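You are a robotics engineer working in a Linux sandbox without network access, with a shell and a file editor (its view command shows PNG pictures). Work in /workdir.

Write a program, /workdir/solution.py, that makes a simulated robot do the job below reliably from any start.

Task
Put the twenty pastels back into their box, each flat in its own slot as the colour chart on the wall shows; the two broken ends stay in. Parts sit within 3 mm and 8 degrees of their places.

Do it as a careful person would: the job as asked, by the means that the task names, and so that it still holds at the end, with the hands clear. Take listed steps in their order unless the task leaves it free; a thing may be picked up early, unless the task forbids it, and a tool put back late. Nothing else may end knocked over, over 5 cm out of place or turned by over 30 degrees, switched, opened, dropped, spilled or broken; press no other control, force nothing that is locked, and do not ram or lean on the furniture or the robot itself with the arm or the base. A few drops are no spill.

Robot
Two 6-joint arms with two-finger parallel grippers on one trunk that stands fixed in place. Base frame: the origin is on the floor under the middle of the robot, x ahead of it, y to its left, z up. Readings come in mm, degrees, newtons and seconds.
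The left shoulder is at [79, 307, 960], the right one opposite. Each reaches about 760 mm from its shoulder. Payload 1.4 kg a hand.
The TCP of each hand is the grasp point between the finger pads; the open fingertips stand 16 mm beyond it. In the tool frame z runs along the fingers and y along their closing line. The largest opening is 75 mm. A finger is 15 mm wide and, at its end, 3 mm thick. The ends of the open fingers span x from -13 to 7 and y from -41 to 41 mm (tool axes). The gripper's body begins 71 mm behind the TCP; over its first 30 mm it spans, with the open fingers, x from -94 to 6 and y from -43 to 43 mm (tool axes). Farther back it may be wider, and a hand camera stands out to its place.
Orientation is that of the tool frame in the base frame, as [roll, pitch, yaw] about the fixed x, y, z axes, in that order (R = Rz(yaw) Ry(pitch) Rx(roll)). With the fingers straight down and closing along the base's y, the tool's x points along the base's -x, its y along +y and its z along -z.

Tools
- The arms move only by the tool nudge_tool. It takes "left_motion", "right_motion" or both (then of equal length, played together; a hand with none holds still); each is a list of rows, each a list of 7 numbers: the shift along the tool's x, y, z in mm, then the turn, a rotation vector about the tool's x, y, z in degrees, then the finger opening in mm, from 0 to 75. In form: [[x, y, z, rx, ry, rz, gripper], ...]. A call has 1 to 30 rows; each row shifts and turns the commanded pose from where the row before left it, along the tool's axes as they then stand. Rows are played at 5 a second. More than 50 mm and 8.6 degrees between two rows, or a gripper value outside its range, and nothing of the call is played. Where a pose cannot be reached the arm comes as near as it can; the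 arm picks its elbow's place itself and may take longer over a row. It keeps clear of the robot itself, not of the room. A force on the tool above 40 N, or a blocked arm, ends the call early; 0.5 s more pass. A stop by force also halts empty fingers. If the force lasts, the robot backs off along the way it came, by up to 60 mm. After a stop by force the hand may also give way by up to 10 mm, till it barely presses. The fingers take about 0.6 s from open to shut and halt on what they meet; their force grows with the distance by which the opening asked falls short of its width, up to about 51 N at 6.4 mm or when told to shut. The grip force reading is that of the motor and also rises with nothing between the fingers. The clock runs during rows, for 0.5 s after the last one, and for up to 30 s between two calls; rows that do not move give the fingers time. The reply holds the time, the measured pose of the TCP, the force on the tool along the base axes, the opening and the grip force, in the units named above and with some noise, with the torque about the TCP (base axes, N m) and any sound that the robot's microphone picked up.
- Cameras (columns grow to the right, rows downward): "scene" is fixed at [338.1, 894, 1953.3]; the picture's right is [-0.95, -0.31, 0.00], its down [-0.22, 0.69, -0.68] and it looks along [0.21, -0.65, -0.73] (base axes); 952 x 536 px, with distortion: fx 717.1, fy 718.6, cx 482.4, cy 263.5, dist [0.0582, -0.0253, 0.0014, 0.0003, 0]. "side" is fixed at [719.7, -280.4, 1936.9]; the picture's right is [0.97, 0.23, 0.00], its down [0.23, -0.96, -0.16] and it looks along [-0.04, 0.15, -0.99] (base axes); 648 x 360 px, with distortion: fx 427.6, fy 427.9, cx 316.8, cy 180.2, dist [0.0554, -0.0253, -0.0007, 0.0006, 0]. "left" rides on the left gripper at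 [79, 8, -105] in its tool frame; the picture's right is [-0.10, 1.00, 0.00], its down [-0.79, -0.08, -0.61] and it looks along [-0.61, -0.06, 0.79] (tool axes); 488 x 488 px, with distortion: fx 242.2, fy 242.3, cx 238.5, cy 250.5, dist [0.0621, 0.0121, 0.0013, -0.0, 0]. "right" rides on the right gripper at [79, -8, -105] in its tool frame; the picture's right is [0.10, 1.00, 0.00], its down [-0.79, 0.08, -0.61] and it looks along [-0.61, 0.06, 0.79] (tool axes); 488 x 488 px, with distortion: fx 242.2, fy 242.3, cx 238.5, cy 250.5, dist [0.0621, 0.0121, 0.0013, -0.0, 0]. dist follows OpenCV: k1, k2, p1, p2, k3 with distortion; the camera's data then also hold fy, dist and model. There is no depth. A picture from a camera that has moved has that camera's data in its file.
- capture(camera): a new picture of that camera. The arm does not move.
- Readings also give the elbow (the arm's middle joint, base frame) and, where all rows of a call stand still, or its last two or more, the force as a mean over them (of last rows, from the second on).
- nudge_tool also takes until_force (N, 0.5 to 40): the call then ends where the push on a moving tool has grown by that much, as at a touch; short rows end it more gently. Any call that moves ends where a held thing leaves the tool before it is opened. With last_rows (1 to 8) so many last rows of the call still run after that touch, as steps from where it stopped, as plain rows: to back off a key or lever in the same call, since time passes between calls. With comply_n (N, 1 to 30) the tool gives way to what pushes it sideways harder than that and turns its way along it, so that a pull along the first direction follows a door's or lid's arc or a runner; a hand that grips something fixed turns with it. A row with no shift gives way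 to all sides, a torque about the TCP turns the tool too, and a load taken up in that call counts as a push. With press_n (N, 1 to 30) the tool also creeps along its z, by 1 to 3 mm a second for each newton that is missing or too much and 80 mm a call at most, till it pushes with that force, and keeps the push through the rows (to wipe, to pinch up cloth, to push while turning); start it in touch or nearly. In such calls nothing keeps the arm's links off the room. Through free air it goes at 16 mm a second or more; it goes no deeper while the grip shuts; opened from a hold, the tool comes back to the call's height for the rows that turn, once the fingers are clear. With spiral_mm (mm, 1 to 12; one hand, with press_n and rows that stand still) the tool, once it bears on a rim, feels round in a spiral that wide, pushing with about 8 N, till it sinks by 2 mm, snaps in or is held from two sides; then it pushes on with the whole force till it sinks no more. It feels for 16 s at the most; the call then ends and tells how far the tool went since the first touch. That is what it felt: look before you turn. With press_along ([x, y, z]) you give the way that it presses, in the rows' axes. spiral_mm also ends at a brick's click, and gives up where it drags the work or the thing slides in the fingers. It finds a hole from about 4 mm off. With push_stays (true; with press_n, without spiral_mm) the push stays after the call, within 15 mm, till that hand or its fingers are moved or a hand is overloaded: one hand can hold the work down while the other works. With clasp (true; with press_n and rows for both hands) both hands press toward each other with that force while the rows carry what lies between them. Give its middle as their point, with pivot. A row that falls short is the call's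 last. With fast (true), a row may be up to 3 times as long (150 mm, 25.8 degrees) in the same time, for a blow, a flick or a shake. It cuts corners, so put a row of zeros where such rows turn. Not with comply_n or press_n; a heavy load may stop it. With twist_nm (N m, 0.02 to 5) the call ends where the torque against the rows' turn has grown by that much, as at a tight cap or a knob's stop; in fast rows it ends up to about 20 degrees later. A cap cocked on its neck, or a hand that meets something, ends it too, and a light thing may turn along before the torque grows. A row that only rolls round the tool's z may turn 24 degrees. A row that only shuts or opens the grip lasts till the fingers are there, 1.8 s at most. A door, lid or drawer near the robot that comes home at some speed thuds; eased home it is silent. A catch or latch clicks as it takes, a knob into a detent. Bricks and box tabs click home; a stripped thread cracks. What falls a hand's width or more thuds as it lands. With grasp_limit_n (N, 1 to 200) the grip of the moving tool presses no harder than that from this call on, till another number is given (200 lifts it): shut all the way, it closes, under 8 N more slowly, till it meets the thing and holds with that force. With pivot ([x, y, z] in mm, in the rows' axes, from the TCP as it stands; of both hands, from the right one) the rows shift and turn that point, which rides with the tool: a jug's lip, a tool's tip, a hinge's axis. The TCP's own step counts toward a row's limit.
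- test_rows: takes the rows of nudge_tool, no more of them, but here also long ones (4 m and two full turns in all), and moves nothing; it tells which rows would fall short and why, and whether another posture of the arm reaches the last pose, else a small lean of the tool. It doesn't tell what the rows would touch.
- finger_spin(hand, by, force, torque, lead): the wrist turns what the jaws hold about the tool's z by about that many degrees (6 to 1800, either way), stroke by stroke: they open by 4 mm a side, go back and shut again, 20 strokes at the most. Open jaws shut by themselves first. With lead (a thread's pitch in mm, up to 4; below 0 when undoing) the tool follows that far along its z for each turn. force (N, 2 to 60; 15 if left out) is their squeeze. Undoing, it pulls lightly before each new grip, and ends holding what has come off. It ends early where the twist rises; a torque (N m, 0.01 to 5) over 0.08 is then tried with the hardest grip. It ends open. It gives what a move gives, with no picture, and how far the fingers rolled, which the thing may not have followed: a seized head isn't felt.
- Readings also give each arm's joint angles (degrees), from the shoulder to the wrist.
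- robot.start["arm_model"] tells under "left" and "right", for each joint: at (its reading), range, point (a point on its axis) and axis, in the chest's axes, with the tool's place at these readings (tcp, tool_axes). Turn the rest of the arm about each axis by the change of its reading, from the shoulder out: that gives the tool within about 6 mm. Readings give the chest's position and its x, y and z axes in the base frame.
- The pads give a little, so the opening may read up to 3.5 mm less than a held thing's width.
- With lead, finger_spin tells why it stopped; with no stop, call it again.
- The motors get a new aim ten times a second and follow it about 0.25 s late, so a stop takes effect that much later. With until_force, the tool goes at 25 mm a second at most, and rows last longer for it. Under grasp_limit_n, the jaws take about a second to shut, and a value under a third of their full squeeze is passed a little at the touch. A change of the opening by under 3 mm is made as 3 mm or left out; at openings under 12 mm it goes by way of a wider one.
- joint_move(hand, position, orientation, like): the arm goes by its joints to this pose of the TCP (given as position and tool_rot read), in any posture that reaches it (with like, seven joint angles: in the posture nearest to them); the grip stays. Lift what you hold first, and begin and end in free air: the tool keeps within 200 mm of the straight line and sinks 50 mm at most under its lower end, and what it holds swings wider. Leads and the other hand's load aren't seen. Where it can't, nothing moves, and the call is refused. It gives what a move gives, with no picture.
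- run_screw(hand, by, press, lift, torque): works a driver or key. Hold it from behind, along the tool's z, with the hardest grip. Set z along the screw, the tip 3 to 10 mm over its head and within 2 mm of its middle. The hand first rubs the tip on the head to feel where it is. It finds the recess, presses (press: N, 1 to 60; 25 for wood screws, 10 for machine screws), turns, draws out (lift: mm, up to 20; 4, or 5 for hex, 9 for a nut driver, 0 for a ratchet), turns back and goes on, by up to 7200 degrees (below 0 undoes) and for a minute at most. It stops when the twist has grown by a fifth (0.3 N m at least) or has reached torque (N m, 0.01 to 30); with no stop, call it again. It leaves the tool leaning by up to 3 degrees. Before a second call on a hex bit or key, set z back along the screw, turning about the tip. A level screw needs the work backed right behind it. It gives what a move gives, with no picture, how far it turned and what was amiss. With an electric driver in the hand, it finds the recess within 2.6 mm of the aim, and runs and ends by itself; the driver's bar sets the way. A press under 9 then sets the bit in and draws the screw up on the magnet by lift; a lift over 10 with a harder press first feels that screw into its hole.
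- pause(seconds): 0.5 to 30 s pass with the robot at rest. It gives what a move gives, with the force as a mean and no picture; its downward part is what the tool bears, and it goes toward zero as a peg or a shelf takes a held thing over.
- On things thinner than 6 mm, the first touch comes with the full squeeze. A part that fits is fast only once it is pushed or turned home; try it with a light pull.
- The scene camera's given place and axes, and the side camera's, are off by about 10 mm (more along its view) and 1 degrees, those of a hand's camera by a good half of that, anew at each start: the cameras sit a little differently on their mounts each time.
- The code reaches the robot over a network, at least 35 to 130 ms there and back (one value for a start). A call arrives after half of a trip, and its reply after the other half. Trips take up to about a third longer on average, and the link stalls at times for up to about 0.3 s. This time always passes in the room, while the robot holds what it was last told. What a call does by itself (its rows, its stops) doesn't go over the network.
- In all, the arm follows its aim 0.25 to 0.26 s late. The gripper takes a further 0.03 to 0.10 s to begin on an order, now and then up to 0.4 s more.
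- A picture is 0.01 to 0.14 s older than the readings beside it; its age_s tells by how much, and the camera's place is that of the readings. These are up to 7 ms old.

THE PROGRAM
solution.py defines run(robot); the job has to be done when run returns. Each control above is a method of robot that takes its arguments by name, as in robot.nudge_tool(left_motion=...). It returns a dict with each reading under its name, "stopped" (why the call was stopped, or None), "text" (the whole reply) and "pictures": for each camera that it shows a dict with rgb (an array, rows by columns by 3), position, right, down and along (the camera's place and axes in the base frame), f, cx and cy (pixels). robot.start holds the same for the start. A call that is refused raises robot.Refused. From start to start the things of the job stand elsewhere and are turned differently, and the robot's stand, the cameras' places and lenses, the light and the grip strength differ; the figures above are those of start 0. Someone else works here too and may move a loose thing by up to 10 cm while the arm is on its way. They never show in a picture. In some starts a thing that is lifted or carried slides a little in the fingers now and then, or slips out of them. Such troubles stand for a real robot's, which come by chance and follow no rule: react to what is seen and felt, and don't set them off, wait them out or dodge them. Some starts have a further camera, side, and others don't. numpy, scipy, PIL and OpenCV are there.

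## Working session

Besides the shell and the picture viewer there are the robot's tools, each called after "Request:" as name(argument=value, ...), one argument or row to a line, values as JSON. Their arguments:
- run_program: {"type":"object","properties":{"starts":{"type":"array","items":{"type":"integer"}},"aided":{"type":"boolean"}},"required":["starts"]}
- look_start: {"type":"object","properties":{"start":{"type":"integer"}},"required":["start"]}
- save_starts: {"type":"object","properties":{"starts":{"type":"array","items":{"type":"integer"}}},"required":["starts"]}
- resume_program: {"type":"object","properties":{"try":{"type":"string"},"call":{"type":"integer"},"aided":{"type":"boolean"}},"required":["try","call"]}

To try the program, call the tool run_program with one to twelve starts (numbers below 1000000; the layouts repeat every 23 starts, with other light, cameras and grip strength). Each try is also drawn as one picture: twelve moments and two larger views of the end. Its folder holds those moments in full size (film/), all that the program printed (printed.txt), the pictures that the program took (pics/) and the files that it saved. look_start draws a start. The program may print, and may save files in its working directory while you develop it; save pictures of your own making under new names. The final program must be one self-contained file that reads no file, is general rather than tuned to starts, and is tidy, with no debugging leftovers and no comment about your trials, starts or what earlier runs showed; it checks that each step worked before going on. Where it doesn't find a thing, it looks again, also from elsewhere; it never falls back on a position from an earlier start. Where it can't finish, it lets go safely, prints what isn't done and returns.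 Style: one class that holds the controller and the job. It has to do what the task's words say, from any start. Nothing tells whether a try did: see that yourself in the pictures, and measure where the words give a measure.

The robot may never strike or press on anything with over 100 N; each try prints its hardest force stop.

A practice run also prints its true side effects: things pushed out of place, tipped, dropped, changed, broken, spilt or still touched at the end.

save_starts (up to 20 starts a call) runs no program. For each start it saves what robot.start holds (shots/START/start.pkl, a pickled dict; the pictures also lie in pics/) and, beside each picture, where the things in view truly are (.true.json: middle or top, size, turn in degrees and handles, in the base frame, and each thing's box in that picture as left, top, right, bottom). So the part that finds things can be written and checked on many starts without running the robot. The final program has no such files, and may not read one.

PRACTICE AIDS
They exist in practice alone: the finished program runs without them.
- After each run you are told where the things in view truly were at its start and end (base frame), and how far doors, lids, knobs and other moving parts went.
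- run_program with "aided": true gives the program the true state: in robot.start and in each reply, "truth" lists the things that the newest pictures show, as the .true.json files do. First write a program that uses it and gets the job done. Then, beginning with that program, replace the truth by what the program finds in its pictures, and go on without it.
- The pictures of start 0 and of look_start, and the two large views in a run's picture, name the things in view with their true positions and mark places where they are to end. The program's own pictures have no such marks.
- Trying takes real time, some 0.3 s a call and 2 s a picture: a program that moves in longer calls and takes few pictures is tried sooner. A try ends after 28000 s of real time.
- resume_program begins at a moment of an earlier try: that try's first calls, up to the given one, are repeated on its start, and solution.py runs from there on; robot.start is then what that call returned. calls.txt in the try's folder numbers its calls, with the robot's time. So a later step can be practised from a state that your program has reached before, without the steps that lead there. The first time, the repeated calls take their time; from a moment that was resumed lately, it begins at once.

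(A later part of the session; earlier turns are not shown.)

```bash
cd /workdir && sed -n 420,860p solution.py
```

```text
        seen = level > 0.3 * np.median(level[:180])
        seen[:170], seen[340:] = True, False
        _, parts = cv2.connectedComponents((~seen).astype(np.uint8))
        hidden = parts == parts[-1, 0]
        tips = []
        for first, last in ((120, 240), (240, 360)):
            rows, columns = np.nonzero(hidden[:300, first:last])
            row, column = rows.min(), int(round(columns[rows <= rows.min() + 1].mean())) + first
            patch = cv2.resize(level[row - 6:row + 7, column - 8:column + 9], None, fx=10, fy=10,
                               interpolation=cv2.INTER_CUBIC)
            rows, columns = np.nonzero(patch < (np.median(patch[:40]) + patch.min()) / 2)
            tips.append((column - 8.45 + columns[rows < rows.min() + 15].mean() / 10, row - 6.45 + rows.min() / 10))
        a, b = self.rays(arm, tips)
        axes = inverse(arm.mount)[:3, :3]
        normal = np.cross(a, b) / np.linalg.norm(np.cross(a, b))
        across = axes[:, 1] - normal * (normal @ axes[:, 1])
        depths = np.linalg.lstsq(np.c_[-a, b], TIP_SPAN * across, rcond=None)[0]
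        axes = turn(np.cross(axes[:, 1], across)) @ axes
        arm.eye = frame(position=TIP_CORNER) @ inverse(frame(axes, (depths[0] * a + depths[1] * b) / 2))

    def clear_mask(self, arm, opening):
        """The pixels that the gripper doesn't hide at this opening."""
        view = Record(arm=arm, pose=arm.eye)
        parts = [(piece + (0, opening / 2, 0)) * (1, side, 1) for piece in FINGER for side in (-1, 1)]
        parts.append([(x, y, -78) for x in (7, -90) for y in (-55, 55)])
        hidden = np.zeros(arm.size, np.uint8)
        for part in parts:
            cv2.fillConvexPoly(hidden, cv2.convexHull(np.int32(np.round(self.pixels(view, part)))), 1)
        hidden[int(0.72 * len(hidden)):] = 1
        return cv2.erode(1 - hidden, np.ones((5, 5)), borderValue=0)

    # ------------------------------------------------------------------ seeing the pastels

    @staticmethod
    def log_tones(view):
        """Per pixel: log(red / green), log(green / blue) and log brightness."""
        level = np.log(cv2.GaussianBlur(view.rgb.astype(np.float32), (0, 0), 0.7) + 6)
        return np.dstack([level[..., 0] - level[..., 1], level[..., 1] - level[..., 2], level.mean(2)])

    def wood_tone(self, view):
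        tones = self.log_tones(view)
        wood = (view.clear > 0) & (np.abs(tones[..., :2] - view.arm.wood) < (0.2, 0.35)).all(2)
        return np.median(tones[wood], 0) if wood.sum() > 2000 else np.r_[view.arm.wood, 4.6]

    def tones(self, view):
        """The picture's tones, relative to the wood's in this camera."""
        if view.tones is None:
            view.tones = np.float32(self.log_tones(view) - np.r_[view.arm.wood, self.wood_tone(view)[2]])
        return view.tones

    @staticmethod
    def corners(length, worn=False):
        """The corners of a pastel; a worn one tapers toward its +x."""
        squares = [(x, y, z) for x in (-length / 2, length / 2 - 16 * worn) for y in (-5, 5) for z in (-5, 5)]
        rings = [(length / 2 - x, radius * np.cos(angle), radius * np.sin(angle))
                 for x, radius in ((8, 4.9), (3, 3.7), (0, 1.3)) for angle in np.arange(8) * np.pi / 4]
        return np.array(squares + rings * worn)

    def blobs(self, view, pastels, plane, half):
        """For each of these pastels, the rough poses of the patches of its hue and size on a square of that plane."""
        tones, clear, grid = self.plan_view(view, self.tones(view), plane, (half, half), 1)
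        way = grid - view.pose[:3, 3]
        clear &= np.hypot(way[..., 0], way[..., 1]) < -1.7 * way[..., 2]
        for pastel in pastels:
            off = np.linalg.norm((tones[..., :2] - pastel.colour[:2]) @ HUE_SCALE, axis=2)
            alike = (clear & (off < 0.45 * np.linalg.norm(pastel.colour[:2] @ HUE_SCALE))
                     & (np.abs(tones[..., 2] - pastel.colour[2] + 0.25) < 0.85))
            _, parts, sizes, _ = cv2.connectedComponentsWithStats(
                cv2.morphologyEx(np.uint8(alike), cv2.MORPH_OPEN, np.ones((4, 4))))
            for label in np.nonzero((sizes[:, 4] > 5 * pastel.length) & (sizes[:, 4] < 32 * pastel.length))[0]:
                part = parts == label
                points = grid[part][:, :2]
                spread, axes = np.linalg.eigh(np.cov(points.T))
                width, length = np.sqrt(12 * spread)
                if width < 28 and -14 < length - pastel.length < 20 and self.unlike(pastel, np.median(tones[part], 0)) < 6:
                    yield pastel, flat(*points.mean(0), np.degrees(np.arctan2(axes[1, 1], axes[0, 1])), plane[2, 3])

    @staticmethod
    def unlike(pastel, colour, length=None):
        """How far a colour and a length are from this pastel's, counted in their usual scatter."""
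        off = (colour - pastel.colour) / ((0.03, 0.04, 0.25) + (0.08, 0.08, 0) * np.abs(pastel.colour))
        return np.linalg.norm(np.r_[off, 0 if length is None else (length - pastel.length) / 2.5])

    def top_colour(self, view, pose, length):
        points = [(x, y, SIDE / 2) for x in np.linspace(-1, 1, 15) * (length / 2 - 7) for y in (-1.5, 0, 1.5)]
        column, row = np.clip(np.round(self.pixels(view, apply(pose, points))), 0, len(view.clear) - 1).astype(int).T
        seen = view.clear[row, column] > 0
        return np.median(self.tones(view)[row[seen], column[seen]], 0) if seen.sum() > 10 else None

    def outline_depth(self, view, pose, shape, where):
        """How many pixels these image points lie within the outline of a shape at this pose."""
        corners = self.pixels(view, apply(pose, shape))
        hull = corners[cv2.convexHull(corners.astype(np.float32), returnPoints=False)[:, 0]]
        sides = np.roll(hull, -1, 0) - hull
        normals = sides[:, ::-1] * (-1, 1) / (np.linalg.norm(sides, axis=1)[:, None] + 1e-9)
        return (where @ normals.T - (hull * normals).sum(1)).min(1)

    def fit_pastel(self, view, pose, length, colour, spread, length_spread, worn=False):
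        """Fit a pastel's outline to the pixels of its hue; spread says how freely its pose may change, axis by axis."""
        spread = np.r_[spread, length_spread]
        free = spread > 0
        change = np.zeros(7)
        for reach in (10, 5):
            start, shape = pose @ twist(change[:6]), self.corners(length + change[6], worn)
            corners = self.pixels(view, apply(start, shape))
            low, high = np.clip([corners.min(0) - reach, corners.max(0) + reach], 0, len(view.clear)).astype(int)
            where = np.stack(np.meshgrid(np.arange(low[0], high[0]), np.arange(low[1], high[1])), -1).reshape(-1, 2)
            where = where[view.clear[where[:, 1], where[:, 0]] > 0]
            depth = self.outline_depth(view, start, shape, where)
            where, depth = where[depth > -reach], depth[depth > -reach]
            if (depth > 0).sum() < 60 or (depth < -2).sum() < 60:
                return None
            hue = self.tones(view)[where[:, 1], where[:, 0], :2] @ HUE_SCALE
            ground = np.median(hue[depth < -2], 0)
            step = colour[:2] @ HUE_SCALE - ground
            share = (hue - ground) @ step / (step @ step + 1e-6)
            stray = np.abs((hue - ground) @ (step[1], -step[0])) / (step @ step + 1e-6)
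            share = np.clip(2.2 * share - 0.45, 0, 1) * (stray < 0.6)

            def misfit(x):
                change[free] = x
                inside = self.outline_depth(view, pose @ twist(change[:6]), self.corners(length + change[6], worn), where)
                return 0.5 + 0.5 * np.tanh(inside / (0.2 * reach)) - share, x / spread[free]

            error = misfit(fit(misfit, change[free], 1.0, 4, 0.02))[0]
        if height_of(pose) < SIDE and np.linalg.norm(ground) > 2.6:
            return None
        area = (depth > 0).sum()
        return Record(pose=pose @ twist(change[:6]), length=length + change[6], misfit=(error ** 2).sum() / area,
                      shown=area / cv2.contourArea(cv2.convexHull(np.float32(corners))))

    def sightings(self, view, pastels, ground):
        """Where things like these pastels lie in this view, on the table or, higher up, on the box."""
        found = []
        for pastel, pose in self.blobs(view, pastels, flat(*view.pose[:2, 3], 0, TABLE + ground + SIDE / 2), 300):
            colour = self.top_colour(view, pose, pastel.length)
            on_box = self.box is not None and self.box_distance(self.box, pose[:3, 3]) < 0
            if colour is None or on_box != (ground > 0) or any(apart(seen.pose, pose) < 8 for seen in found):
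                continue
            seen = self.fit_pastel(view, pose, pastel.length, colour, (5, 5, 0, 0, 0, 8), 10)
            if seen and seen.misfit < (0.4 if on_box else 0.2):
                seen.colour = self.top_colour(view, seen.pose, seen.length)
                way = view.pose[:3, 3] - seen.pose[:3, 3]
                seen.weight = (way[2] / np.linalg.norm(way)) ** 4 * seen.shown ** 2
                if seen.colour is not None and seen.shown > 0.8:
                    found.append(seen)
        return found

    def identify(self, views):
        """Find the pastels on the table in the views and note their poses; one that isn't seen keeps the pose it has."""
        pastels = [pastel for pastel in self.pastels if not pastel.entered]
        groups = []
        for seen in sorted((s for view in views for s in self.sightings(view, pastels, 0)), key=lambda s: -s.weight):
            group = next((g for g in groups if apart(g[0].pose, seen.pose) < 11), None)
            if group:
                group.append(seen)
            else:
                groups.append([seen])
        costs = np.outer([5 if pastel.pose is None else 2.5 for pastel in pastels], np.ones(len(groups) + len(pastels)))
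        for k, group in enumerate(groups):
            colour, length = np.median([s.colour for s in group[:5]], 0), np.median([s.length for s in group[:5]])
            unlike = np.array([self.unlike(pastel, colour, length) - 1.5 * self.lies_at(pastel, group[0].pose)
                               for pastel in self.pastels])
            costs[:, k] = [3 * unlike[pastel.index] - 2 * unlike.min() + 1 / len(group)
                           + sum(apart(miss, group[0].pose) < 12 for miss in pastel.misses) for pastel in pastels]
        for i, k in zip(*linear_sum_assignment(costs)):
            if k < len(groups) and (pastels[i].pose is None or apart(pastels[i].pose, groups[k][0].pose) > 15):
                pastels[i].pose = groups[k][0].pose

    def lies_at(self, pastel, pose):
        known = self.box @ flat(*pastel.slot, 90, 0) if pastel.home else pastel.pose
        return known is not None and apart(known, pose) < 9 and abs(known[:2, 0] @ pose[:2, 0]) > 0.97

    def without_box(self, view):
        """The view with the box masked out, for a pastel that lies against it."""
        corners = apply(self.box, np.array(list(product((-1, 1), (-1, 1), (0, 1)))) * (*(BOX + 4), RIM))
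        clear = cv2.fillConvexPoly(view.clear.copy(), cv2.convexHull(np.int32(self.pixels(view, corners))), 0)
        return Record(**{**vars(view), 'clear': clear})

    def find_near(self, view, pastel):
        """The pastel's pose as seen from close by around where it was; None if it isn't there."""
        poses = [pose for _, pose in self.blobs(view, [pastel], flat(*pastel.pose[:2, 3], 0, pastel.pose[2, 3]), 70)]
        poses.sort(key=lambda pose: apart(pose, pastel.pose))
        for pose in poses + [pastel.pose @ flat(0, aside, 0, 0) for aside in (0, 7, -7)]:
            colour = self.top_colour(view, pose, pastel.length)
            seen = colour is not None and self.fit_pastel(view, pose, pastel.length, colour, (5, 5, 0, 0, 0, 8), 3)
            if not seen or seen.misfit > 0.15 + 0.05 * min(pastel.fumbles, 4):
                continue
            others = [other for other in self.pastels if other is not pastel]
            rival = min(self.unlike(other, colour, seen.length) for other in others)
            if (self.unlike(pastel, colour, seen.length) > np.clip(rival - 1, 4, 7)
                    or any(self.lies_at(other, seen.pose) for other in others)):
                continue
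            if pastel.worn:
                fits = [self.fit_pastel(view, seen.pose @ flat(0, 0, yaw, 0) @ flat(2, 0, 0, 0), pastel.size - 1, colour,
                                        (5, 5, 0, 0, 0, 8), 0.3, True) for yaw in (0, 180)]
                seen = min(filter(None, fits), key=lambda found: found.misfit, default=seen)
                pastel.taper = np.sign(seen.pose[:2, 0] @ pastel.pose[:2, 0])
            return seen.pose @ flat(0, 0, 180 * (seen.pose[:2, 0] @ pastel.pose[:2, 0] < 0), 0)
        return None

    # ------------------------------------------------------------------ seeing the box and the table

    def table_map(self, views, height):
        """Tones of all views laid on one level plane, as a weighted mean, with each cell's place."""
        total, weights = 0, 1e-6
        for view in views:
            tones, clear, grid = self.plan_view(view, self.tones(view), flat(560, 0, 0, height), (400, 660), 4)
            way = view.pose[:3, 3] - grid
            weight = clear * (way[..., 2] / np.linalg.norm(way, axis=2)) ** 6
            total, weights = total + np.clip(tones, -2, 2) * weight[..., None], weights + weight
        return total / weights[..., None], weights > 1e-3, grid

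    def spot_box(self, views):
        """The rough pose of the box: the darkest oblong of its size that hasn't the wood's hue."""
        tones, seen, grid = self.table_map(views, TABLE + FOAM)
        dark = np.float32(seen * np.where((tones[..., 2] < -0.7) & (tones[..., 1] < -0.3) & (tones[..., 1] > -1.4), 1, -1))
        wood = np.float32(seen & (np.abs(tones[..., :2]) < (0.2, 0.3)).all(2))
        cells = np.stack(np.meshgrid(*[np.arange(-160, 161, 4)] * 2, indexing='ij'), -1)
        best = (-np.inf,)
        for yaw in range(-40, 41, 2):
            out = (np.abs(cells @ flat(0, 0, yaw)[:2, :2]) - BOX).max(2)
            score = (cv2.filter2D(dark, -1, np.float32(out < 0), borderType=cv2.BORDER_CONSTANT)
                     + cv2.filter2D(wood, -1, np.float32((out > 0) & (out < 24)), borderType=cv2.BORDER_CONSTANT))
            best = max(best, (score.max(), yaw, score.argmax()))
        return flat(*grid.reshape(-1, 3)[best[2], :2], best[1])

    def box_edges(self, eye):
        """Points of the box's outline and of the slots' edges that show from this place, each with its way to the light."""
        def oblong(middle, half, height, counts):
            return [(*(middle + half * (normal + part * np.eye(2)[1 - axis])), height, *normal, 0)
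                    for axis in (0, 1) for normal in (np.eye(2)[axis], -np.eye(2)[axis])
                    for part in np.linspace(-1, 1, 2 * counts[axis] + 1)[1::2]]

        outline = oblong(0, BOX, RIM, (14, 22))
        empty = [edge for pastel in self.pastels if not pastel.home
                 for edge in oblong(pastel.slot, np.array([SLOT_WIDTH, pastel.slot_length]) / 2, FOAM, (4, 1))]
        filled = [edge for pastel in self.pastels if pastel.home and pastel.colour[2] > -0.4
                  for edge in oblong(pastel.slot, np.array([SIDE, pastel.size]) / 2, FOAM, (3, 1))]
        points, normals = np.split(np.array(outline + empty + filled), 2, axis=1)
        outer, bright = np.arange(len(points)) < len(outline), np.arange(len(points)) >= len(outline + empty)
        facing = ((points - eye) * normals).sum(1)
        points[outer & (facing < 0), 2] = 0
        normals[bright] *= -1
        over_rim = points + (eye - points) * (RIM - FOAM) / (eye[2] - FOAM)
        shows = outer | ((bright | (facing > 0.15 * eye[2])) & (np.abs(over_rim[:, :2]) < BOX - 4).all(1))
        return points[shows], normals[shows], outer[shows]

    def edge_profiles(self, view, box, offsets):
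        """For each edge point in sight, how steeply the picture brightens at these offsets from it."""
        eye = apply(inverse(box), view.pose[:3, 3])
        points, normals, outer = self.box_edges(eye)
        along = np.cross((0, 0, 1), normals)
        where = self.pixels(view, apply(box, points[:, None, None] + offsets[:, None, None] * normals[:, None, None]
                                        + np.linspace(-3, 3, 5)[:, None] * along[:, None, None]))[..., ::-1].T
        clear = map_coordinates(view.clear, where, order=0).min(0).T > 0
        light = (view.rgb / np.float32(255)) ** GAMMA
        red, green, blue = (map_coordinates(light[..., k], where, order=1).mean(0).T for k in range(3))
        levels = red + (green + blue) * ~outer[:, None]
        slope = gaussian_filter1d(levels, 2.0, order=1)
        reddening = maximum_filter1d(gaussian_filter1d((red - blue) / (red + blue + 0.003), 2.0, order=1), 7)
        contrast = np.where(outer[:, None], 2 * reddening, slope / (gaussian_filter1d(levels, 4.0) + 0.003)) * clear
        way = points - eye
        weight = np.minimum(1, 170 * eye[2] / (way ** 2).sum(1)) * clear[:, len(offsets) // 2]
        push = np.c_[normals[:, :2], -(way * normals).sum(1) / way[:, 2]]
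        lever = np.c_[push, np.radians(np.cross(points, push))]
        keep = weight > 0.25
        return [part[keep] for part in (slope, contrast, weight, lever, outer)]

    def all_profiles(self, views, box, offsets):
        return map(np.concatenate, zip(*[self.edge_profiles(view, box, offsets) for view in views]))

    def refine_box(self, views, box):
        """Fit the box's pose to the edges close by; with it comes the share of them that agree."""
        moved = np.zeros(6)
        for half in (3.5, 2.5, 1.5, 1.5):
            offsets = np.arange(-half - 2, half + 2.1, EDGE_STEP)
            slope, contrast, weight, lever, outer = self.all_profiles(views, box, offsets)
            peak = 8 + slope[:, 8:-8].argmax(1)
            good = (peak > 8) & (peak < len(offsets) - 9) & (contrast[np.arange(len(peak)), peak] > np.where(outer, 0.06, 0.03))
            if good.sum() < 15 or outer.sum() < 8:
                return 0.0, box
            change = fit(lambda x: ((lever @ x - offsets[peak])[good] * weight[good], (moved + x) / BOX_SPREAD),
                         np.zeros(6), 0.1 + 0.15 * half, 4)
            box, moved = box @ twist(change), moved + change
        agree = np.where(outer, contrast[:, 8:-8].max(1) > 0.1 * weight, good & (np.abs(lever @ change - offsets[peak]) < 1))
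        ends = outer & (np.abs(lever[:, 0]) > 0.5)
        shares = [(weight @ (agree & group) + 0.6) / (weight @ group + 1) for group in (~outer, outer & ~ends, ends)]
        return np.mean(shares) * (min(shares) > 0.4), box

    def slide_box(self, views, box):
        """The pose within two centimetres of this one at which the box's edges show most strongly."""
        offsets = np.arange(-31, 31.1, EDGE_STEP)
        _, contrast, weight, lever, outer = self.all_profiles(views, box, offsets)
        gain = maximum_filter1d(np.clip(contrast, 0, np.where(outer, 0.3, 0.1)[:, None]), 5) * weight[:, None]
        shifts, best = np.array(list(product(range(-21, 22), repeat=2))), (-1,)
        for yaw in np.linspace(-7, 7, 22):
            index = np.round((shifts @ lever[:, :2].T + yaw * lever[:, 5] - offsets[0]) / EDGE_STEP).astype(int)
            total = gain[np.arange(len(gain)), index.clip(0, len(offsets) - 1)].sum(1)
            best = max(best, (total.max(), *shifts[total.argmax()], yaw))
        return box @ flat(*best[1:], 0)

    def fit_box(self, views, box):
        """The box's pose from its edges, looked for around the given one; None where they don't fit."""
        fits = [self.refine_box(views, flattened(box))]
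        if fits[0][0] < 0.85:
            fits.append(self.refine_box(views, self.slide_box(views, flattened(box))))
        share, box = max(fits, key=lambda found: found[0])
        return box if share > 0.7 else None

    def find_edge(self, view, pose, points, way, first, last):
        """How far from these points of a thing, along that way, the picture's colour changes most steeply."""
        offsets = np.arange(first - 1, last + 1.05, 0.1)
        where = self.pixels(view, apply(pose, np.array(points) + offsets[:, None, None] * way))[..., ::-1].T
        light = (view.rgb / np.float32(255)) ** GAMMA
        profiles = [map_coordinates(light[..., k], where, order=1).mean(0) for k in range(3)]
        return offsets[10 + np.linalg.norm(gaussian_filter1d(profiles, 5, order=1), axis=0)[10:-10].argmax()]

    def centre_hold(self, view):
        """Bring up to date how far off the hand's middle the fingers hold a pastel, going by its two upper edges."""
        arm, held = view.arm, view.arm.held
        end = held.pastel.size / 2
        places = np.sign(held.pose[0, 0]) * np.linspace(9 - held.grasp.shift, min(end - 1.5, 19 - held.grasp.shift), 12)
        right, left = [self.find_edge(view, view.tip @ held.pose, [(x, y, SIDE / 2) for x in places], (0, 1, 0), -2.5, 2.5)
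                       for y in (-SIDE / 2, SIDE / 2)]
        if abs(left - right) < 0.55 and not held.pastel.worn:
            arm.offsets.append(held.pose[1, 3] + held.pose[1, 1] * (left + right) / 2)
        held.pose[1, 3] = np.median(arm.offsets[-9:] or [0])

    def worn_offset(self, view, pastel):
        """How far along its slot the worn pastel lies from the middle, going by the dark gaps; None if it isn't flat."""
        points = [(*pastel.slot + (x, y), FOAM) for x in np.arange(-1.5, 4.6, 0.75) for y in np.linspace(-0.48, 0.48, 97) * pastel.slot_length]
        where = self.pixels(view, apply(self.box, points))
        light, options = map_coordinates(self.tones(view)[..., 2], where.T[::-1], order=1), []
        for way, offset in product((1, -1), np.arange(-5, 5.1, 0.25)):
            pose = self.box @ flat(*pastel.slot + (0, offset + 0.75 * way), 90 * way, FOAM - SIDE / 2)
            inside = np.tanh(self.outline_depth(view, pose, self.corners(pastel.size, True), where) / 1.5)
            options.append((np.corrcoef(inside, light)[0, 1], offset))
        likeness, offset = max(options)
        return offset if likeness > 0.81 else None

    def slot_state(self, view, pastel):
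        """What a slanting view from the front shows of a pastel in its slot, going by where its far edge appears."""
        span = pastel.size * (0.7 if pastel.worn else 1)
        edges = np.array([self.find_edge(view, self.box, [(*pastel.slot + (0, part * span), FOAM) for part in parts],
                                         (1, 0, 0), 2.5, 11) for parts in np.linspace(-0.3, 0.3, 27).reshape(3, 9)])
        colour, foam = [self.top_colour(view, raised(self.on_slot(pastel), -SIDE) @ flat(0, -behind, 0, 0), span)
                        for behind in (0, 9.5)]
        if colour is None or foam is None:
            return 'hidden'
        if pastel.worn and self.worn_offset(view, pastel) is not None:
            return 'flat'
        if np.sort(np.abs(edges - 5.2))[2 - pastel.worn] > 1.6:
            _, middle, outer = edges[::int(np.sign(pastel.slot[1]))]
            return 'slanting' if 4.8 < outer < 10.2 and (outer < 6.8 or abs(middle - outer) > 0.9) else 'askew'
        return 'flat' if self.unlike(pastel, colour) < 6 and colour[2] > foam[2] - 0.2 else 'empty'
    # ------------------------------------------------------------------ moving

    def note(self, arm, reply):
        """Take over what a move's reply says about this arm."""
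        arm.q = self.read_joints(arm, reply)
        arm.slack = np.where(np.abs(arm.q - arm.aim) > 0.15, np.tanh((arm.q - arm.aim) / 0.3), arm.slack)
        arm.width, arm.grip = reply[arm.hand + '_gripper_width'], reply[arm.hand + '_gripper_force']
        arm.tip = self.tip_pose(arm, arm.q, arm.slack)

    def jump(self, arm, q):
        """Go by the joints; afterwards the robot's aim is known for certain."""
        arm.aim, pose = q, self.chain(arm, q)[0]
        self.note(arm, self.robot.joint_move(hand=arm.hand, position=pose[:3, 3].tolist(), like=np.insert(q, 2, 0).tolist(),
                                             orientation=Rotation.from_matrix(pose[:3, :3]).as_euler('xyz', True).tolist()))

    def play(self, arm, aims, opening=None, **options):
        """Send joint aims as rows. If the robot breaks off, the hand is raised and the step given up."""
        rows, openings = [], np.broadcast_to(arm.opening if opening is None else opening, len(aims)).astype(float).tolist()
        for aim, arm.opening in zip(np.clip(aims, arm.limits[:, 0] + 0.7, arm.limits[:, 1] - 0.7), openings):
            step = inverse(self.chain(arm, arm.aim)[0]) @ self.chain(arm, aim)[0]
            shift, spin = step[:3, 3], turn_of(step[:3, :3])
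            count = int(max(np.linalg.norm(shift) / 48, np.degrees(np.linalg.norm(spin)) / 8.4)) + 1
            rows += [[*np.round(np.r_[shift @ turn(spin * k / count), np.degrees(spin)] / count, 4).tolist(), arm.opening]
                     for k in range(count)]
            arm.aim = aim
        for first in range(0, len(rows), 30):
            reply = self.robot.nudge_tool(**{arm.hand + '_motion': rows[first:first + 30]}, **options)
            self.note(arm, reply)
            trouble = reply['stopped'] or next((name for name in reply if 'out of reach' in name), None)
            if trouble:
                arm.lost = arm.tip[:3, 3]
                self.jump(arm, self.nearest_joints(arm, raised(arm.tip, max(CARRY - height_of(arm.tip), 0))))
                raise RuntimeError(f'the {arm.hand} arm was stopped: {trouble}')

    def way(self, arm, start, goal, pace=5.0):
        """Aims from one set of joint angles to another, with the fingertips' height changing evenly."""
        count = int((np.abs(goal - start) / (0.8, 1, 1, 1.2, 1.2, 1.6)).max() / pace) + 1
        low, high = (self.tip_pose(arm, q)[2, 3] for q in (start, goal))
        aims = []
        for part in np.arange(1, count) / count:
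            tip = self.tip_pose(arm, start + part * (goal - start))
            aims.append(self.nearest_joints(arm, raised(tip, low + part * (high - low) - tip[2, 3])))
        return aims + [goal]

    def route(self, arm, goal):
        """Aims that take the hand up to the carrying height, across, and down to these joint angles."""
        stops = [arm.aim]
        for q in (arm.aim, goal):
            tip = self.tip_pose(arm, q)
            if height_of(tip) < CARRY - 5:
                stops.append(self.nearest_joints(arm, raised(tip, CARRY - height_of(tip))))
        stops.append(goal)
        return [aim for a, b in zip(stops, stops[1:]) for aim in self.way(arm, a, b)]

    def travel(self, arm, tip, opening=None):
        q = self.nearest_joints(arm, tip)
        aims = self.route(arm, q)
        self.play(arm, aims[:-1] + [q + arm.lag * np.sign(q - ([arm.aim] + aims)[-2])], opening)
        self.jump(arm, arm.aim)

    def settle(self, arm, tip, free=True, heading=(0, 0, -1)):
        """Go the last bit to a pose: each joint takes a run-up and is aimed beyond its goal by what friction keeps back."""
        change = self.nearest_joints(arm, tip) - arm.q
        short = np.abs(change) < 1
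        way = np.sign(np.where(short, 0.05 + heading @ self.jacobian(*self.chain(arm, arm.q))[:3], change))
        q = self.nearest_joints(arm, tip, -0.8 * way)
        start = np.where(short, q - way, arm.q)
        back = [start - way * arm.lag * short] * 2
        parts = np.minimum(np.linspace(0, 1, 6)[:, None] * (2.5, 1, 1, 1, 2.5, 2.5), 1)
        self.play(arm, back + list(start + parts * (q - start) + way * arm.lag) + [q + way * arm.lag])
        if free:
            arm.lag = np.clip(arm.lag + 0.2 * np.clip((q - arm.q) * way, -0.6, 0.6), 0.5 * LAG, 1.7 * LAG)

    def push(self, arm, tips, force=0.0):
        """Lead the hand through these poses, with the joints' friction made up for; at the last it presses down."""
        aims, last, way = [], arm.q, np.zeros(6)
        for tip in tips:
            q = self.nearest_joints(arm, tip, arm.slack)
            way, last = np.clip(way + (q - last) / 0.2, -1, 1), q
            aims.append(q + arm.lag * way)
        end, points, axes = self.chain(arm, last)
        down = -self.jacobian(end @ frame(position=(0, 0, TIP)), points, axes)[2]
        self.play(arm, aims + [aims[-1] + part * np.degrees(force * down) / STIFFNESS for part in (0.5, 1)])

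    def rise(self, arm, height, opening=None):
```

```bash
cd /workdir && sed -n 860,1270p solution.py
```

```text
    def rise(self, arm, height, opening=None):
        q = self.nearest_joints(arm, raised(arm.tip, height - height_of(arm.tip)))
        lag = arm.lag * np.clip((q - arm.q) / 0.5, -1, 1)
        self.play(arm, [aim + lag for aim in self.way(arm, arm.q, q, 1.5) + [q]], opening)

    def fingers(self, arm, *openings):
        """Let the arm rest where it is, and then move the fingers through these openings."""
        if np.abs(arm.aim - arm.q).max() > 0.15:
            self.play(arm, [arm.q] * 2)
        self.play(arm, [arm.aim] * len(openings), openings)

    @staticmethod
    def around(arm, bearing, distance, height, yaw, lean, roll):
        """A pose given from the arm's foot, mirrored for the left arm."""
        angle = np.radians(-arm.side * bearing)
        place = arm.point[0, :2] + distance * np.array([np.cos(angle), np.sin(angle)])
        return tool_pose((*place, TABLE + height), -arm.side * (bearing + yaw), lean, -arm.side * roll)

    def look(self, arm):
        picture = self.robot.capture(camera=arm.hand)['pictures'][arm.hand]
        q = self.refine_joints(arm, arm.q, self.picture_pose(picture) @ inverse(arm.mount))
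        arm.q, arm.tip = q, self.tip_pose(arm, q, arm.slack)
        return Record(arm=arm, q=q, slack=arm.slack, rgb=np.asarray(picture['rgb']), tones=None, tip=arm.tip,
                      pose=self.camera_pose(arm, q, arm.slack), clear=self.clear_mask(arm, arm.width))

    def use(self, arm):
        """Get the other arm out of this one's way."""
        self.busy = arm
        for other in self.arms:
            if other is not arm and apart(other.tip, self.around(other, *REST)) > 40:
                self.travel(other, self.around(other, *REST))

    def sweep(self, arm):
        self.use(arm)
        views = []
        for pose in SURVEY:
            self.travel(arm, self.around(arm, *pose), 75)
            views.append(self.look(arm))
        return views

    def survey(self):
        """Look over the table with both hands, and calibrate the arms and their cameras from the pictures."""
        views = []
        for arm in self.arms:
            self.jump(arm, self.nearest_joints(arm, self.around(arm, *REST)))
        for arm in self.arms:
            own = self.sweep(arm)
            self.find_fingers(arm, own)
            for view in own:
                view.pose, view.clear = self.camera_pose(arm, view.q, view.slack), self.clear_mask(arm, 75)
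            arm.wood = np.median([self.wood_tone(view)[:2] for view in own], 0)
            views += own
        views = self.calibrate(views)
        for arm in self.arms:
            arm.tip = self.tip_pose(arm, arm.q, arm.slack)
        return views

    def watch(self, place, yaw=0):
        """A picture of this place of the table from the nearer arm, with the hand turned by that angle."""
        arm = min(self.arms, key=lambda arm: np.hypot(*(place[:2] - arm.point[0, :2])))
        x, y = place[:2] - arm.point[0, :2]
        bearing, distance = -arm.side * np.degrees(np.arctan2(y, x)), np.hypot(x, y)
        poses = [self.around(arm, bearing, max(distance - short, 300), 105, yaw, lean, 0)
                 for short in range(0, 600, 25) for lean in ((0, 10, 20, 30) if yaw == 0 else (0,))]
        self.use(arm)
        self.travel(arm, next((pose for pose in poses if self.ease(arm, pose) > 1), poses[-1]), 75)
        return self.look(arm)

    # ------------------------------------------------------------------ planning

    def map_table(self, views):
        """Note for each place how far it is from the table's edge and from the things that are not of the job."""
        tones, seen, self.grid = self.table_map(views, TABLE)
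        free = seen & (np.abs(tones[..., :2]) < (0.25, 0.38)).all(2)
        free |= self.box_distance(self.box, self.grid) < 12
        for pastel in self.pastels:
            if pastel.pose is not None:
                free |= self.pastel_distance(pastel, self.grid) < 10
        free = cv2.morphologyEx(np.uint8(free), cv2.MORPH_CLOSE, np.ones((4, 4)))
        self.room = 4 * (distance_transform_edt(free) - distance_transform_edt(1 - free))

    def table_room(self, points):
        return map_coordinates(self.room, ((points[..., :2] - self.grid[0, 0, :2]) / 4).T, order=1).T

    @staticmethod
    def box_distance(box, points):
        return (np.abs(apply(inverse(box), points)[..., :2]) - BOX).max(-1)

    @staticmethod
    def pastel_distance(pastel, points):
        local = apply(inverse(pastel.pose), points)
        return np.hypot(np.maximum(np.abs(local[..., 0]) - pastel.length / 2 + 3, 0), local[..., 1]) - SIDE / 2

    def loose_room(self, points, pastel, boxes):
        """How far points are from the other pastels on the table and from the box at these poses."""
        return np.min([self.box_distance(box, points) for box in boxes]
                      + [self.pastel_distance(other, points) for other in self.pastels
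                         if other is not pastel and other.pose is not None and not other.home], 0)

    @staticmethod
    def grasp_pose(pose, grasp):
        height = TABLE + (BITE if height_of(pose) < SIDE else FOAM) + 6 * abs(np.sin(np.radians(grasp.lean)))
        place = pose @ flat(0, 0, grasp.turn, 0) @ flat(grasp.shift, 0, 0, 0)
        return tool_pose((*place[:2, 3], height), yaw_of(place), grasp.lean, grasp.roll)

    def grasp_ease(self, pose, grasp):
        tip = self.grasp_pose(pose, grasp)
        ease = self.ease(grasp.arm, raised(tip, 25))
        return ease if ease < 0 else min(ease, self.ease(grasp.arm, tip))

    def grasp_opening(self, pastel, grasp):
        """The opening that leaves the fingers most room around the pastel, and that room."""
        tip = self.grasp_pose(pastel.pose, grasp)
        width = pastel.length + 3 if grasp.turn % 180 else SIDE
        if height_of(pastel.pose) > SIDE:
            return width + 11, -5.0 * bool(grasp.turn % 180)
        options = []
        for play in (10, 8, 6, 4):
            points = apply(tip, [(x, side * (width / 2 + play + 4), 0) for x in (-12, 0, 10) for side in (-1, 1)])
            options.append((min(play, self.loose_room(points, pastel, [self.box]).min()), min(width + 2 * play, 75)))
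        return max(options)[::-1]

    @staticmethod
    def make_entry(pastel, grasp):
        """The pose in the box in which the end that the fingers are near, tilted down, is about to enter its slot."""
        outward = np.sign(pastel.slot[1])
        back = (pastel.slot_length - pastel.size) / 2 + 1.5 if pastel.worn else BACK
        point = np.r_[pastel.slot + (0, outward * (pastel.slot_length / 2 - back)), FOAM]
        return Record(point=point, outward=outward, short=pastel.size < SHORT, pose=twist([*point, -outward * TILT, 0, 0])
                      @ flat(0, -outward * pastel.size / 2, 90 * outward * np.sign(grasp.shift), SIDE / 2))

    def entry_merit(self, box, pastel, grasp):
        """How well a grasp suits the pastel's slot, a bent arm being the steadier; below zero the slot is out of reach."""
        centre = flat(0, 0, 0, TABLE + SIDE / 2)
        tip = (box @ self.make_entry(pastel, grasp).pose @ inverse(centre)
               @ self.grasp_pose(centre, make_grasp(grasp.arm, 0, grasp.lean, 0, grasp.shift)))
        ease = min(self.ease(grasp.arm, raised(tip, rise)) for rise in (16, -10))
        return ease if ease <= 0 else min(ease, 5) + 0.5 * min(self.nearest_joints(grasp.arm, tip)[2], 68) - 0.12 * abs(grasp.lean)

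    @staticmethod
    def slot_pose(pastel, along, lean):
        """The pose in the box of shut fingers that stand on the foam in line with a slot, this far out from its inner end."""
        x, y = pastel.slot + (min(lean / 5, 3), np.sign(pastel.slot[1]) * (along - pastel.slot_length / 2))
        return tool_pose((x, y, FOAM + 6.5 * np.sin(np.radians(lean))), 0, lean)

    def find_shover(self, pastel):
        """The arm, and its lean, that best reaches the foam around this pastel's slot."""
        options = []
        for arm, lean in product(self.arms, range(15, 42, 5)):
            ease = min(self.ease(arm, self.box @ raised(self.slot_pose(pastel, along, lean), rise))
                       for along, rise in product((-BEHIND, 11), (25, -6)))
            options.append((100 * min(ease, 0) + min(ease, 5) - 0.5 * lean + 6 * (arm is self.busy), arm, lean))
        return max(options, key=lambda option: option[0])[1:]

    def placers(self, box, pastel):
        """The grasps that suit the pastel's slot about as well as any, the best first, each with its merit."""
        shift = pastel.size / 2 - HOLD - 3 * pastel.worn
        grasps = [make_grasp(arm, 0, lean, 0, side * shift) for arm, lean, side in product(self.arms, LEANS, (1, -1))]
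        options = sorted(((self.entry_merit(box, pastel, grasp), grasp) for grasp in grasps), key=lambda option: -option[0])
        least = min(options[0][0] - 3, 32) - 2 * max(pastel.tries - 2, 0)
        return [(merit, grasp) for merit, grasp in options if merit > max(least, 0)]

    def best_merit(self, box, pastel):
        return max((merit for merit, _ in self.placers(box, pastel)), default=0)

    def plan_work(self):
        """Choose where the box has to be drawn for the arms to reach all of its slots."""
        outline = np.array([(x, y * BOX[1], 0) for x in np.linspace(OVERHANG - BOX[0], BOX[0], 9) for y in (-1, 1)])
        options = []
        for slant in (0, -0.09, 0.09, -0.18, 0.18):
            for distance in range(0, 400, 4):
                pose = self.home @ flat(-distance, slant * distance, 0, 0)
                room = self.table_room(apply(pose, outline if slant else outline[:2] * (1, 0.6, 1)))
                hand = pose @ tool_pose((self.pastels[9].slot[0] - 8, 0, FOAM), 0, 30)
                if distance > 30 and min(room.min(), self.stand_room(hand)) < 1:
                    break
                work = pose
            options.append((min(self.best_merit(work, self.pastels[k]) for k in (0, 10)) - 12 * abs(slant), work))
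        self.work = max(options, key=lambda option: option[0])[1]

    def lane(self):
        """Poses of the box on its ways between where it stood, where it stands and where it is filled."""
        stops = [pose[:3, 3] for pose in (self.home, self.box, self.work)]
        return [self.box] + [frame(self.work[:3, :3], place) for a, b in combinations(stops, 2)
                             for place in np.linspace(a, b, int(np.linalg.norm(a - b) / 25) + 2)]

    def plan_placing(self, pastel):
        """A grasp by which the pastel can go straight into its slot, or None."""
        options = []
        for (merit, placer), turn in product(self.placers(self.box, pastel) if height_of(pastel.pose) < SIDE else (), (0, 180)):
            grasp = make_grasp(placer.arm, turn, placer.lean, 0, placer.shift)
            ease = self.grasp_ease(pastel.pose, grasp)
            room = self.grasp_opening(pastel, grasp)[1] if ease > 2 * pastel.fumbles else 0
            if room > 1:
                options.append((merit + min(ease, 6) + min(room, 5) - 0.2 * abs(grasp.lean) + (grasp.arm is self.busy), grasp))
        return max(options, key=lambda option: option[0], default=(0, None))[1]

    def free_spots(self, pastel):
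        """Poses on the table where the pastel would lie well clear of everything, the handiest first."""
        places = self.grid[::4, ::4].reshape(-1, 3)
        places, boxes, spots = places[(self.table_room(places) > 25) & (places[:, 0] < 700)], self.lane(), []
        for yaw in range(0, 180, 30):
            points = places[:, None] + apply(flat(0, 0, yaw, 0), [(x, 0, 0) for x in (-25, -12, 0, 12, 25)])
            room = np.minimum(self.loose_room(points, pastel, boxes), self.table_room(points) - 10).min(1)
            cost = 0.2 * np.hypot(*(places - self.work[:3, 3])[:, :2].T) - 12 * np.minimum(room, 32)
            spots += [(cost[k], *places[k, :2], yaw) for k in np.nonzero(room > 22)[0]]
        return np.array(spots).reshape(-1, 4)

    def find_spot(self, spots, grasp, takers):
        """Among these spots, a pose in which the one grasp can lay a pastel and one of the others take it; or None."""
        far = [np.hypot(*(spots[:, 1:3] - each.arm.point[0, :2]).T) for each in (grasp, takers[0])]
        reach = [545 + 200 * np.sin(np.radians(max(abs(each.lean) for each in group))) for group in ([grasp], takers)]
        cost = spots[:, 0] + np.abs(np.max(far, 0) - 400) + 1e4 * ((far[0] > reach[0]) | (far[1] > reach[1]))
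        level = make_grasp(grasp.arm, grasp.turn, grasp.lean)
        for _, x, y, yaw in spots[np.argsort(cost)[:min((cost < 5e3).sum(), 200)]]:
            poses = [flat(x, y, yaw + half, TABLE + SIDE / 2) for half in (0, 180)]
            spot = next((pose for pose in poses if self.grasp_ease(pose, level) > 2), None)
            if spot is not None and any(self.grasp_ease(pose, taker) > 3 for taker, pose in product(takers, poses)):
                return spot
        return None

    def plan_ferrying(self, pastel, anywhere):
        """A grasp, and a free spot where it can lay the pastel for a grasp that suits its slot, or else anywhere; or None."""
        grasps = []
        for arm, turn, lean, roll in product(self.arms, (0, 180, 90, 270), (0, 14, 26, 38, -14, -26), (0, 10, -10)):
            grasp = make_grasp(arm, turn, lean, roll)
            ease = self.grasp_ease(pastel.pose, grasp)
            if ease > 0:
                room = self.grasp_opening(pastel, grasp)[1]
                grasps.append((abs(lean) + 1.5 * abs(roll) + 20 * bool(turn % 180) - 8 * min(room, 5)
                               - (2 + 3 * pastel.fumbles) * min(ease, 6), grasp))
        grasps = sorted(grasps, key=lambda option: option[0])[:6]
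        placers, options = self.placers(self.work if self.staged is None else self.box, pastel), []
        for arm, (cost, grasp) in product(self.arms, grasps):
            own = [option for option in placers if option[1].arm is arm][:5]
            if own:
                options.append((cost - 2 * own[0][0] + 6 * (arm is not grasp.arm), grasp, [placer for _, placer in own]))
            if anywhere and arm is grasp.arm:
                options.append((cost + 100, grasp, [make_grasp(arm)]))
        spots = self.free_spots(pastel)
        for _, grasp, takers in sorted(options, key=lambda option: option[0]):
            spot = self.find_spot(spots, grasp, takers)
            if spot is not None:
                return grasp, spot
        return None
    # ------------------------------------------------------------------ handling the pastels

    def approach(self, pastel, grasp):
        """Bring the open fingers over the pastel, and its pose up to date from there."""
        arm = grasp.arm
        self.use(arm)
        for _ in range(3):
            expected, pastel.last = pastel.pose, pastel.pose[:3, 3]
            self.travel(arm, raised(self.grasp_pose(expected, grasp), 30), self.grasp_opening(pastel, grasp)[0])
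            view = self.look(arm)
            if height_of(expected) > SIDE:
                before = self.box
                self.track_box(view)
                pastel.pose = self.box @ inverse(before) @ expected
            seen = self.find_near(view, pastel)
            if height_of(expected) < SIDE and self.box_distance(self.box, expected[:3, 3]) < pastel.size / 2 + 15:
                beside = self.find_near(self.without_box(view), pastel)
                seen = seen if beside is None else beside
            if seen is not None or height_of(expected) < SIDE:
                pastel.pose = seen
            if pastel.pose is None:
                pastel.misses.append(expected)
                break
            if self.grasp_ease(pastel.pose, grasp) < -2.2:
                raise RuntimeError(f'the {pastel.name} pastel lies out of reach for this grasp')
            if apart(pastel.pose, expected) < 12 and pastel.pose[:2, 0] @ expected[:2, 0] > 0.97:
                return
        raise RuntimeError(f'the {pastel.name} pastel is not where it was')

    def pick(self, pastel, grasp):
        arm = grasp.arm
        pastel.fumbles += 1
        self.approach(pastel, grasp)
        if pastel.taper * grasp.shift * np.cos(np.radians(grasp.turn)) > 0:
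            # The worn one is better held by its square end, which doesn't roll on the slot's edge.
            other = make_grasp(arm, grasp.turn, grasp.lean, grasp.roll, -grasp.shift)
            if self.entry_merit(self.box, pastel, other) > 28 and self.grasp_ease(pastel.pose, other) > 0:
                grasp = other
        order = self.prime(arm)
        origin, pastel.pose = pastel.pose, None
        goal, opening, on_table = self.grasp_pose(origin, grasp), arm.opening, height_of(origin) < SIDE
        if not on_table:
            tips = apply(inverse(self.box) @ goal, [(0, side * (opening / 2 + 4), 0) for side in (-1, 1)])[:, :2]
            goal[:3, 3] -= self.box[:3, :2] @ (tips - tips.clip(2 - BOX, BOX - 2)).sum(0).clip(-4, 4)
            pastel.entered = apart(origin, self.on_slot(pastel)) < 20
        for attempt in range(6):
            self.settle(arm, raised(goal, 0 if on_table else -2), on_table)
            miss = arm.tip[:3, 3] - goal[:3, 3]
            if ((abs(miss[2]) < 1.1 + 0.2 * attempt if on_table else miss[2] < 0.3 + 0.8 * attempt)
                    and np.hypot(*miss[:2]) < 3.5 + 0.5 * attempt):
                break
            self.rise(arm, height_of(goal) + 24)
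        else:
            raise RuntimeError(f'the fingers do not get down beside the {pastel.name} pastel')
        widths = pastel.size + np.arange(1, -3, -1) if grasp.turn % 180 else [SIDE] if on_table else [DIAGONAL, SIDE]
        level = inverse(self.grasp_pose(origin, make_grasp(arm, grasp.turn, grasp.lean))) @ origin
        arm.held = Record(pastel=pastel, grasp=grasp, origin=origin, pose=level)
        if not self.grip(arm, [order + round(width - SIDE) for width in widths]):
            arm.held = None
            self.fingers(arm, opening)
            self.rise(arm, CARRY)
            pastel.misses.append(origin)
            raise RuntimeError(f'the fingers have missed the {pastel.name} pastel')
        arm.held.pose = frame(level[:3, :3], apply(inverse(arm.tip), origin[:3, 3]) * (1, 0, 1))
        self.rise(arm, height_of(goal) + 36)
        self.check_hold(arm)
        pastel.entered, pastel.fumbles = False, 0

    def prime(self, arm):
        """The order that makes the fingers press lightly on a pastel.

        They move in whole millimetres from where they stand, and a hard grip crushes it. Each long stroke shifts that
        grid, so they are shut and opened till it suits."""
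        opening = arm.opening
        for attempt in range(40):
            if 0.62 - 0.05 * (attempt // 12) < arm.width % 1 < 0.86:
                return 7.43 + arm.width % 1
            self.play(arm, [arm.aim] * 3, [0, 49 + 5 * attempt % 17, opening - (attempt + 1) % 3])
        return 8.35

    def grip(self, arm, orders):
        """Shut the fingers to these openings in turn, till they hold something."""
        for order in orders:
            if order + 3.5 > arm.width:
                self.fingers(arm, order + 5)
            self.fingers(arm, order)
            if self.holds(arm):
                return True
        return False

    @staticmethod
    def holds(arm):
        return arm.grip > 4

    def check_hold(self, arm):
        if not self.holds(arm):
            arm.lost = arm.tip[:3, 3]
            raise RuntimeError(f'the {arm.held.pastel.name} pastel is not properly in the fingers')

    def lay(self, arm, pose):
        pastel, tip = arm.held.pastel, pose @ inverse(arm.held.pose)
        self.travel(arm, raised(tip, 25))
        self.settle(arm, raised(tip, -1), False)
        laid = arm.tip @ arm.held.pose
        self.fingers(arm, min(arm.width + 16, 75))
        arm.held, pastel.pose = None, flat(*laid[:2, 3], yaw_of(laid), TABLE + SIDE / 2)
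        self.rise(arm, 40)

    def ferry(self, pastel, plan):
        """Move a pastel to a spot that is out of the box's way, and from where it can be put in."""
        if plan is None:
            raise RuntimeError(f'there is no way to fetch the {pastel.name} pastel')
        grasp, spot = plan
        self.pick(pastel, grasp)
        grasp.arm.held.origin = spot
        self.lay(grasp.arm, spot)

    def hover(self, arm, place, heading=(0, 0, -1)):
        """Bring the hand to this pose over the box, and the box's pose up to date from there; gives the picture."""
        for _ in range(3):
            self.settle(arm, self.box @ place, True, heading)
            view = self.look(arm)
            self.track_box(view)
            if apart(arm.tip, self.box @ place) < 8:
                break
        return view

    def dip(self, arm, entry, shift, heading):
        """Lower the held pastel's outer end onto its slot; gives how far off that end is seen to be."""
        hold = arm.held.pose @ flat(0, 0, arm.held.grasp.turn, 0)
        self.settle(arm, self.box @ frame(position=shift) @ entry.pose @ inverse(hold), False, heading)
        self.check_hold(arm)
        view = self.look(arm)
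        self.track_box(view)
        self.centre_hold(view)
        hold = arm.held.pose @ flat(0, 0, arm.held.grasp.turn, 0)
        return apply(inverse(self.box) @ arm.tip @ hold @ inverse(entry.pose), entry.point) - entry.point

    def press(self, arm, entry, off):
        """Press the low end down into the slot; gives how high over the foam the pastel's axis then is at the fingers."""
        held, across, along = arm.held, self.box[:3, 0], entry.outward * self.box[:3, 1]
        dipped, depth, way = max(-4.5 - off[2], -0.5), min(-7 - off[2], -3), BACK - entry.outward * off[1] + 8
        if entry.short:
            steps = [(0.7 * part * way, part * dipped, 0) for part in np.linspace(0.2, 1, 5)]
            steps += [((0.7 + 0.3 * part) * way, dipped + part * depth, 6 * part) for part in (0.3, 0.6, 1)]
        else:
            steps = [(0, part * depth, 0) for part in (0.3, 0.6, 1)]
        self.push(arm, [frame(turn(entry.outward * np.radians(level) * across) @ arm.tip[:3, :3],
                              arm.tip[:3, 3] + slide * along + (0, 0, rise)) for slide, rise, level in steps], 3)
        hold = held.pose @ flat(0, 0, held.grasp.turn, 0)
        return apply(inverse(self.box) @ arm.tip @ hold, (held.grasp.shift, 0, 0))[2] - FOAM

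    def enter(self, arm):
        """Get the outer end of the held pastel into its slot, and let go of it there."""
        held, pastel = arm.held, arm.held.pastel
        entry = self.make_entry(pastel, held.grasp)
        over = raised(entry.pose @ inverse(held.pose @ flat(0, 0, held.grasp.turn, 0)), 16)
        self.travel(arm, self.box @ raised(over, 20))
        # A short one comes in from the inner side, so that it cannot drag the broken end out of its place.
        heading = 0.3 * entry.short * entry.outward * self.box[:3, 1] - (0, 0, 1)
        self.centre_hold(self.hover(arm, over, heading))
        if self.entry_merit(self.box, pastel, held.grasp) < -3:
            raise RuntimeError(f'the slot of the {pastel.name} pastel is out of reach')
        shift, limits = np.array([0, 0, -4.0 - 0.5 * entry.short]), [1.2, 1.6, 2] if entry.short else [-0.8, 1.5, 2]
        for attempt in range(16):
            off = self.dip(arm, entry, shift, heading)
```

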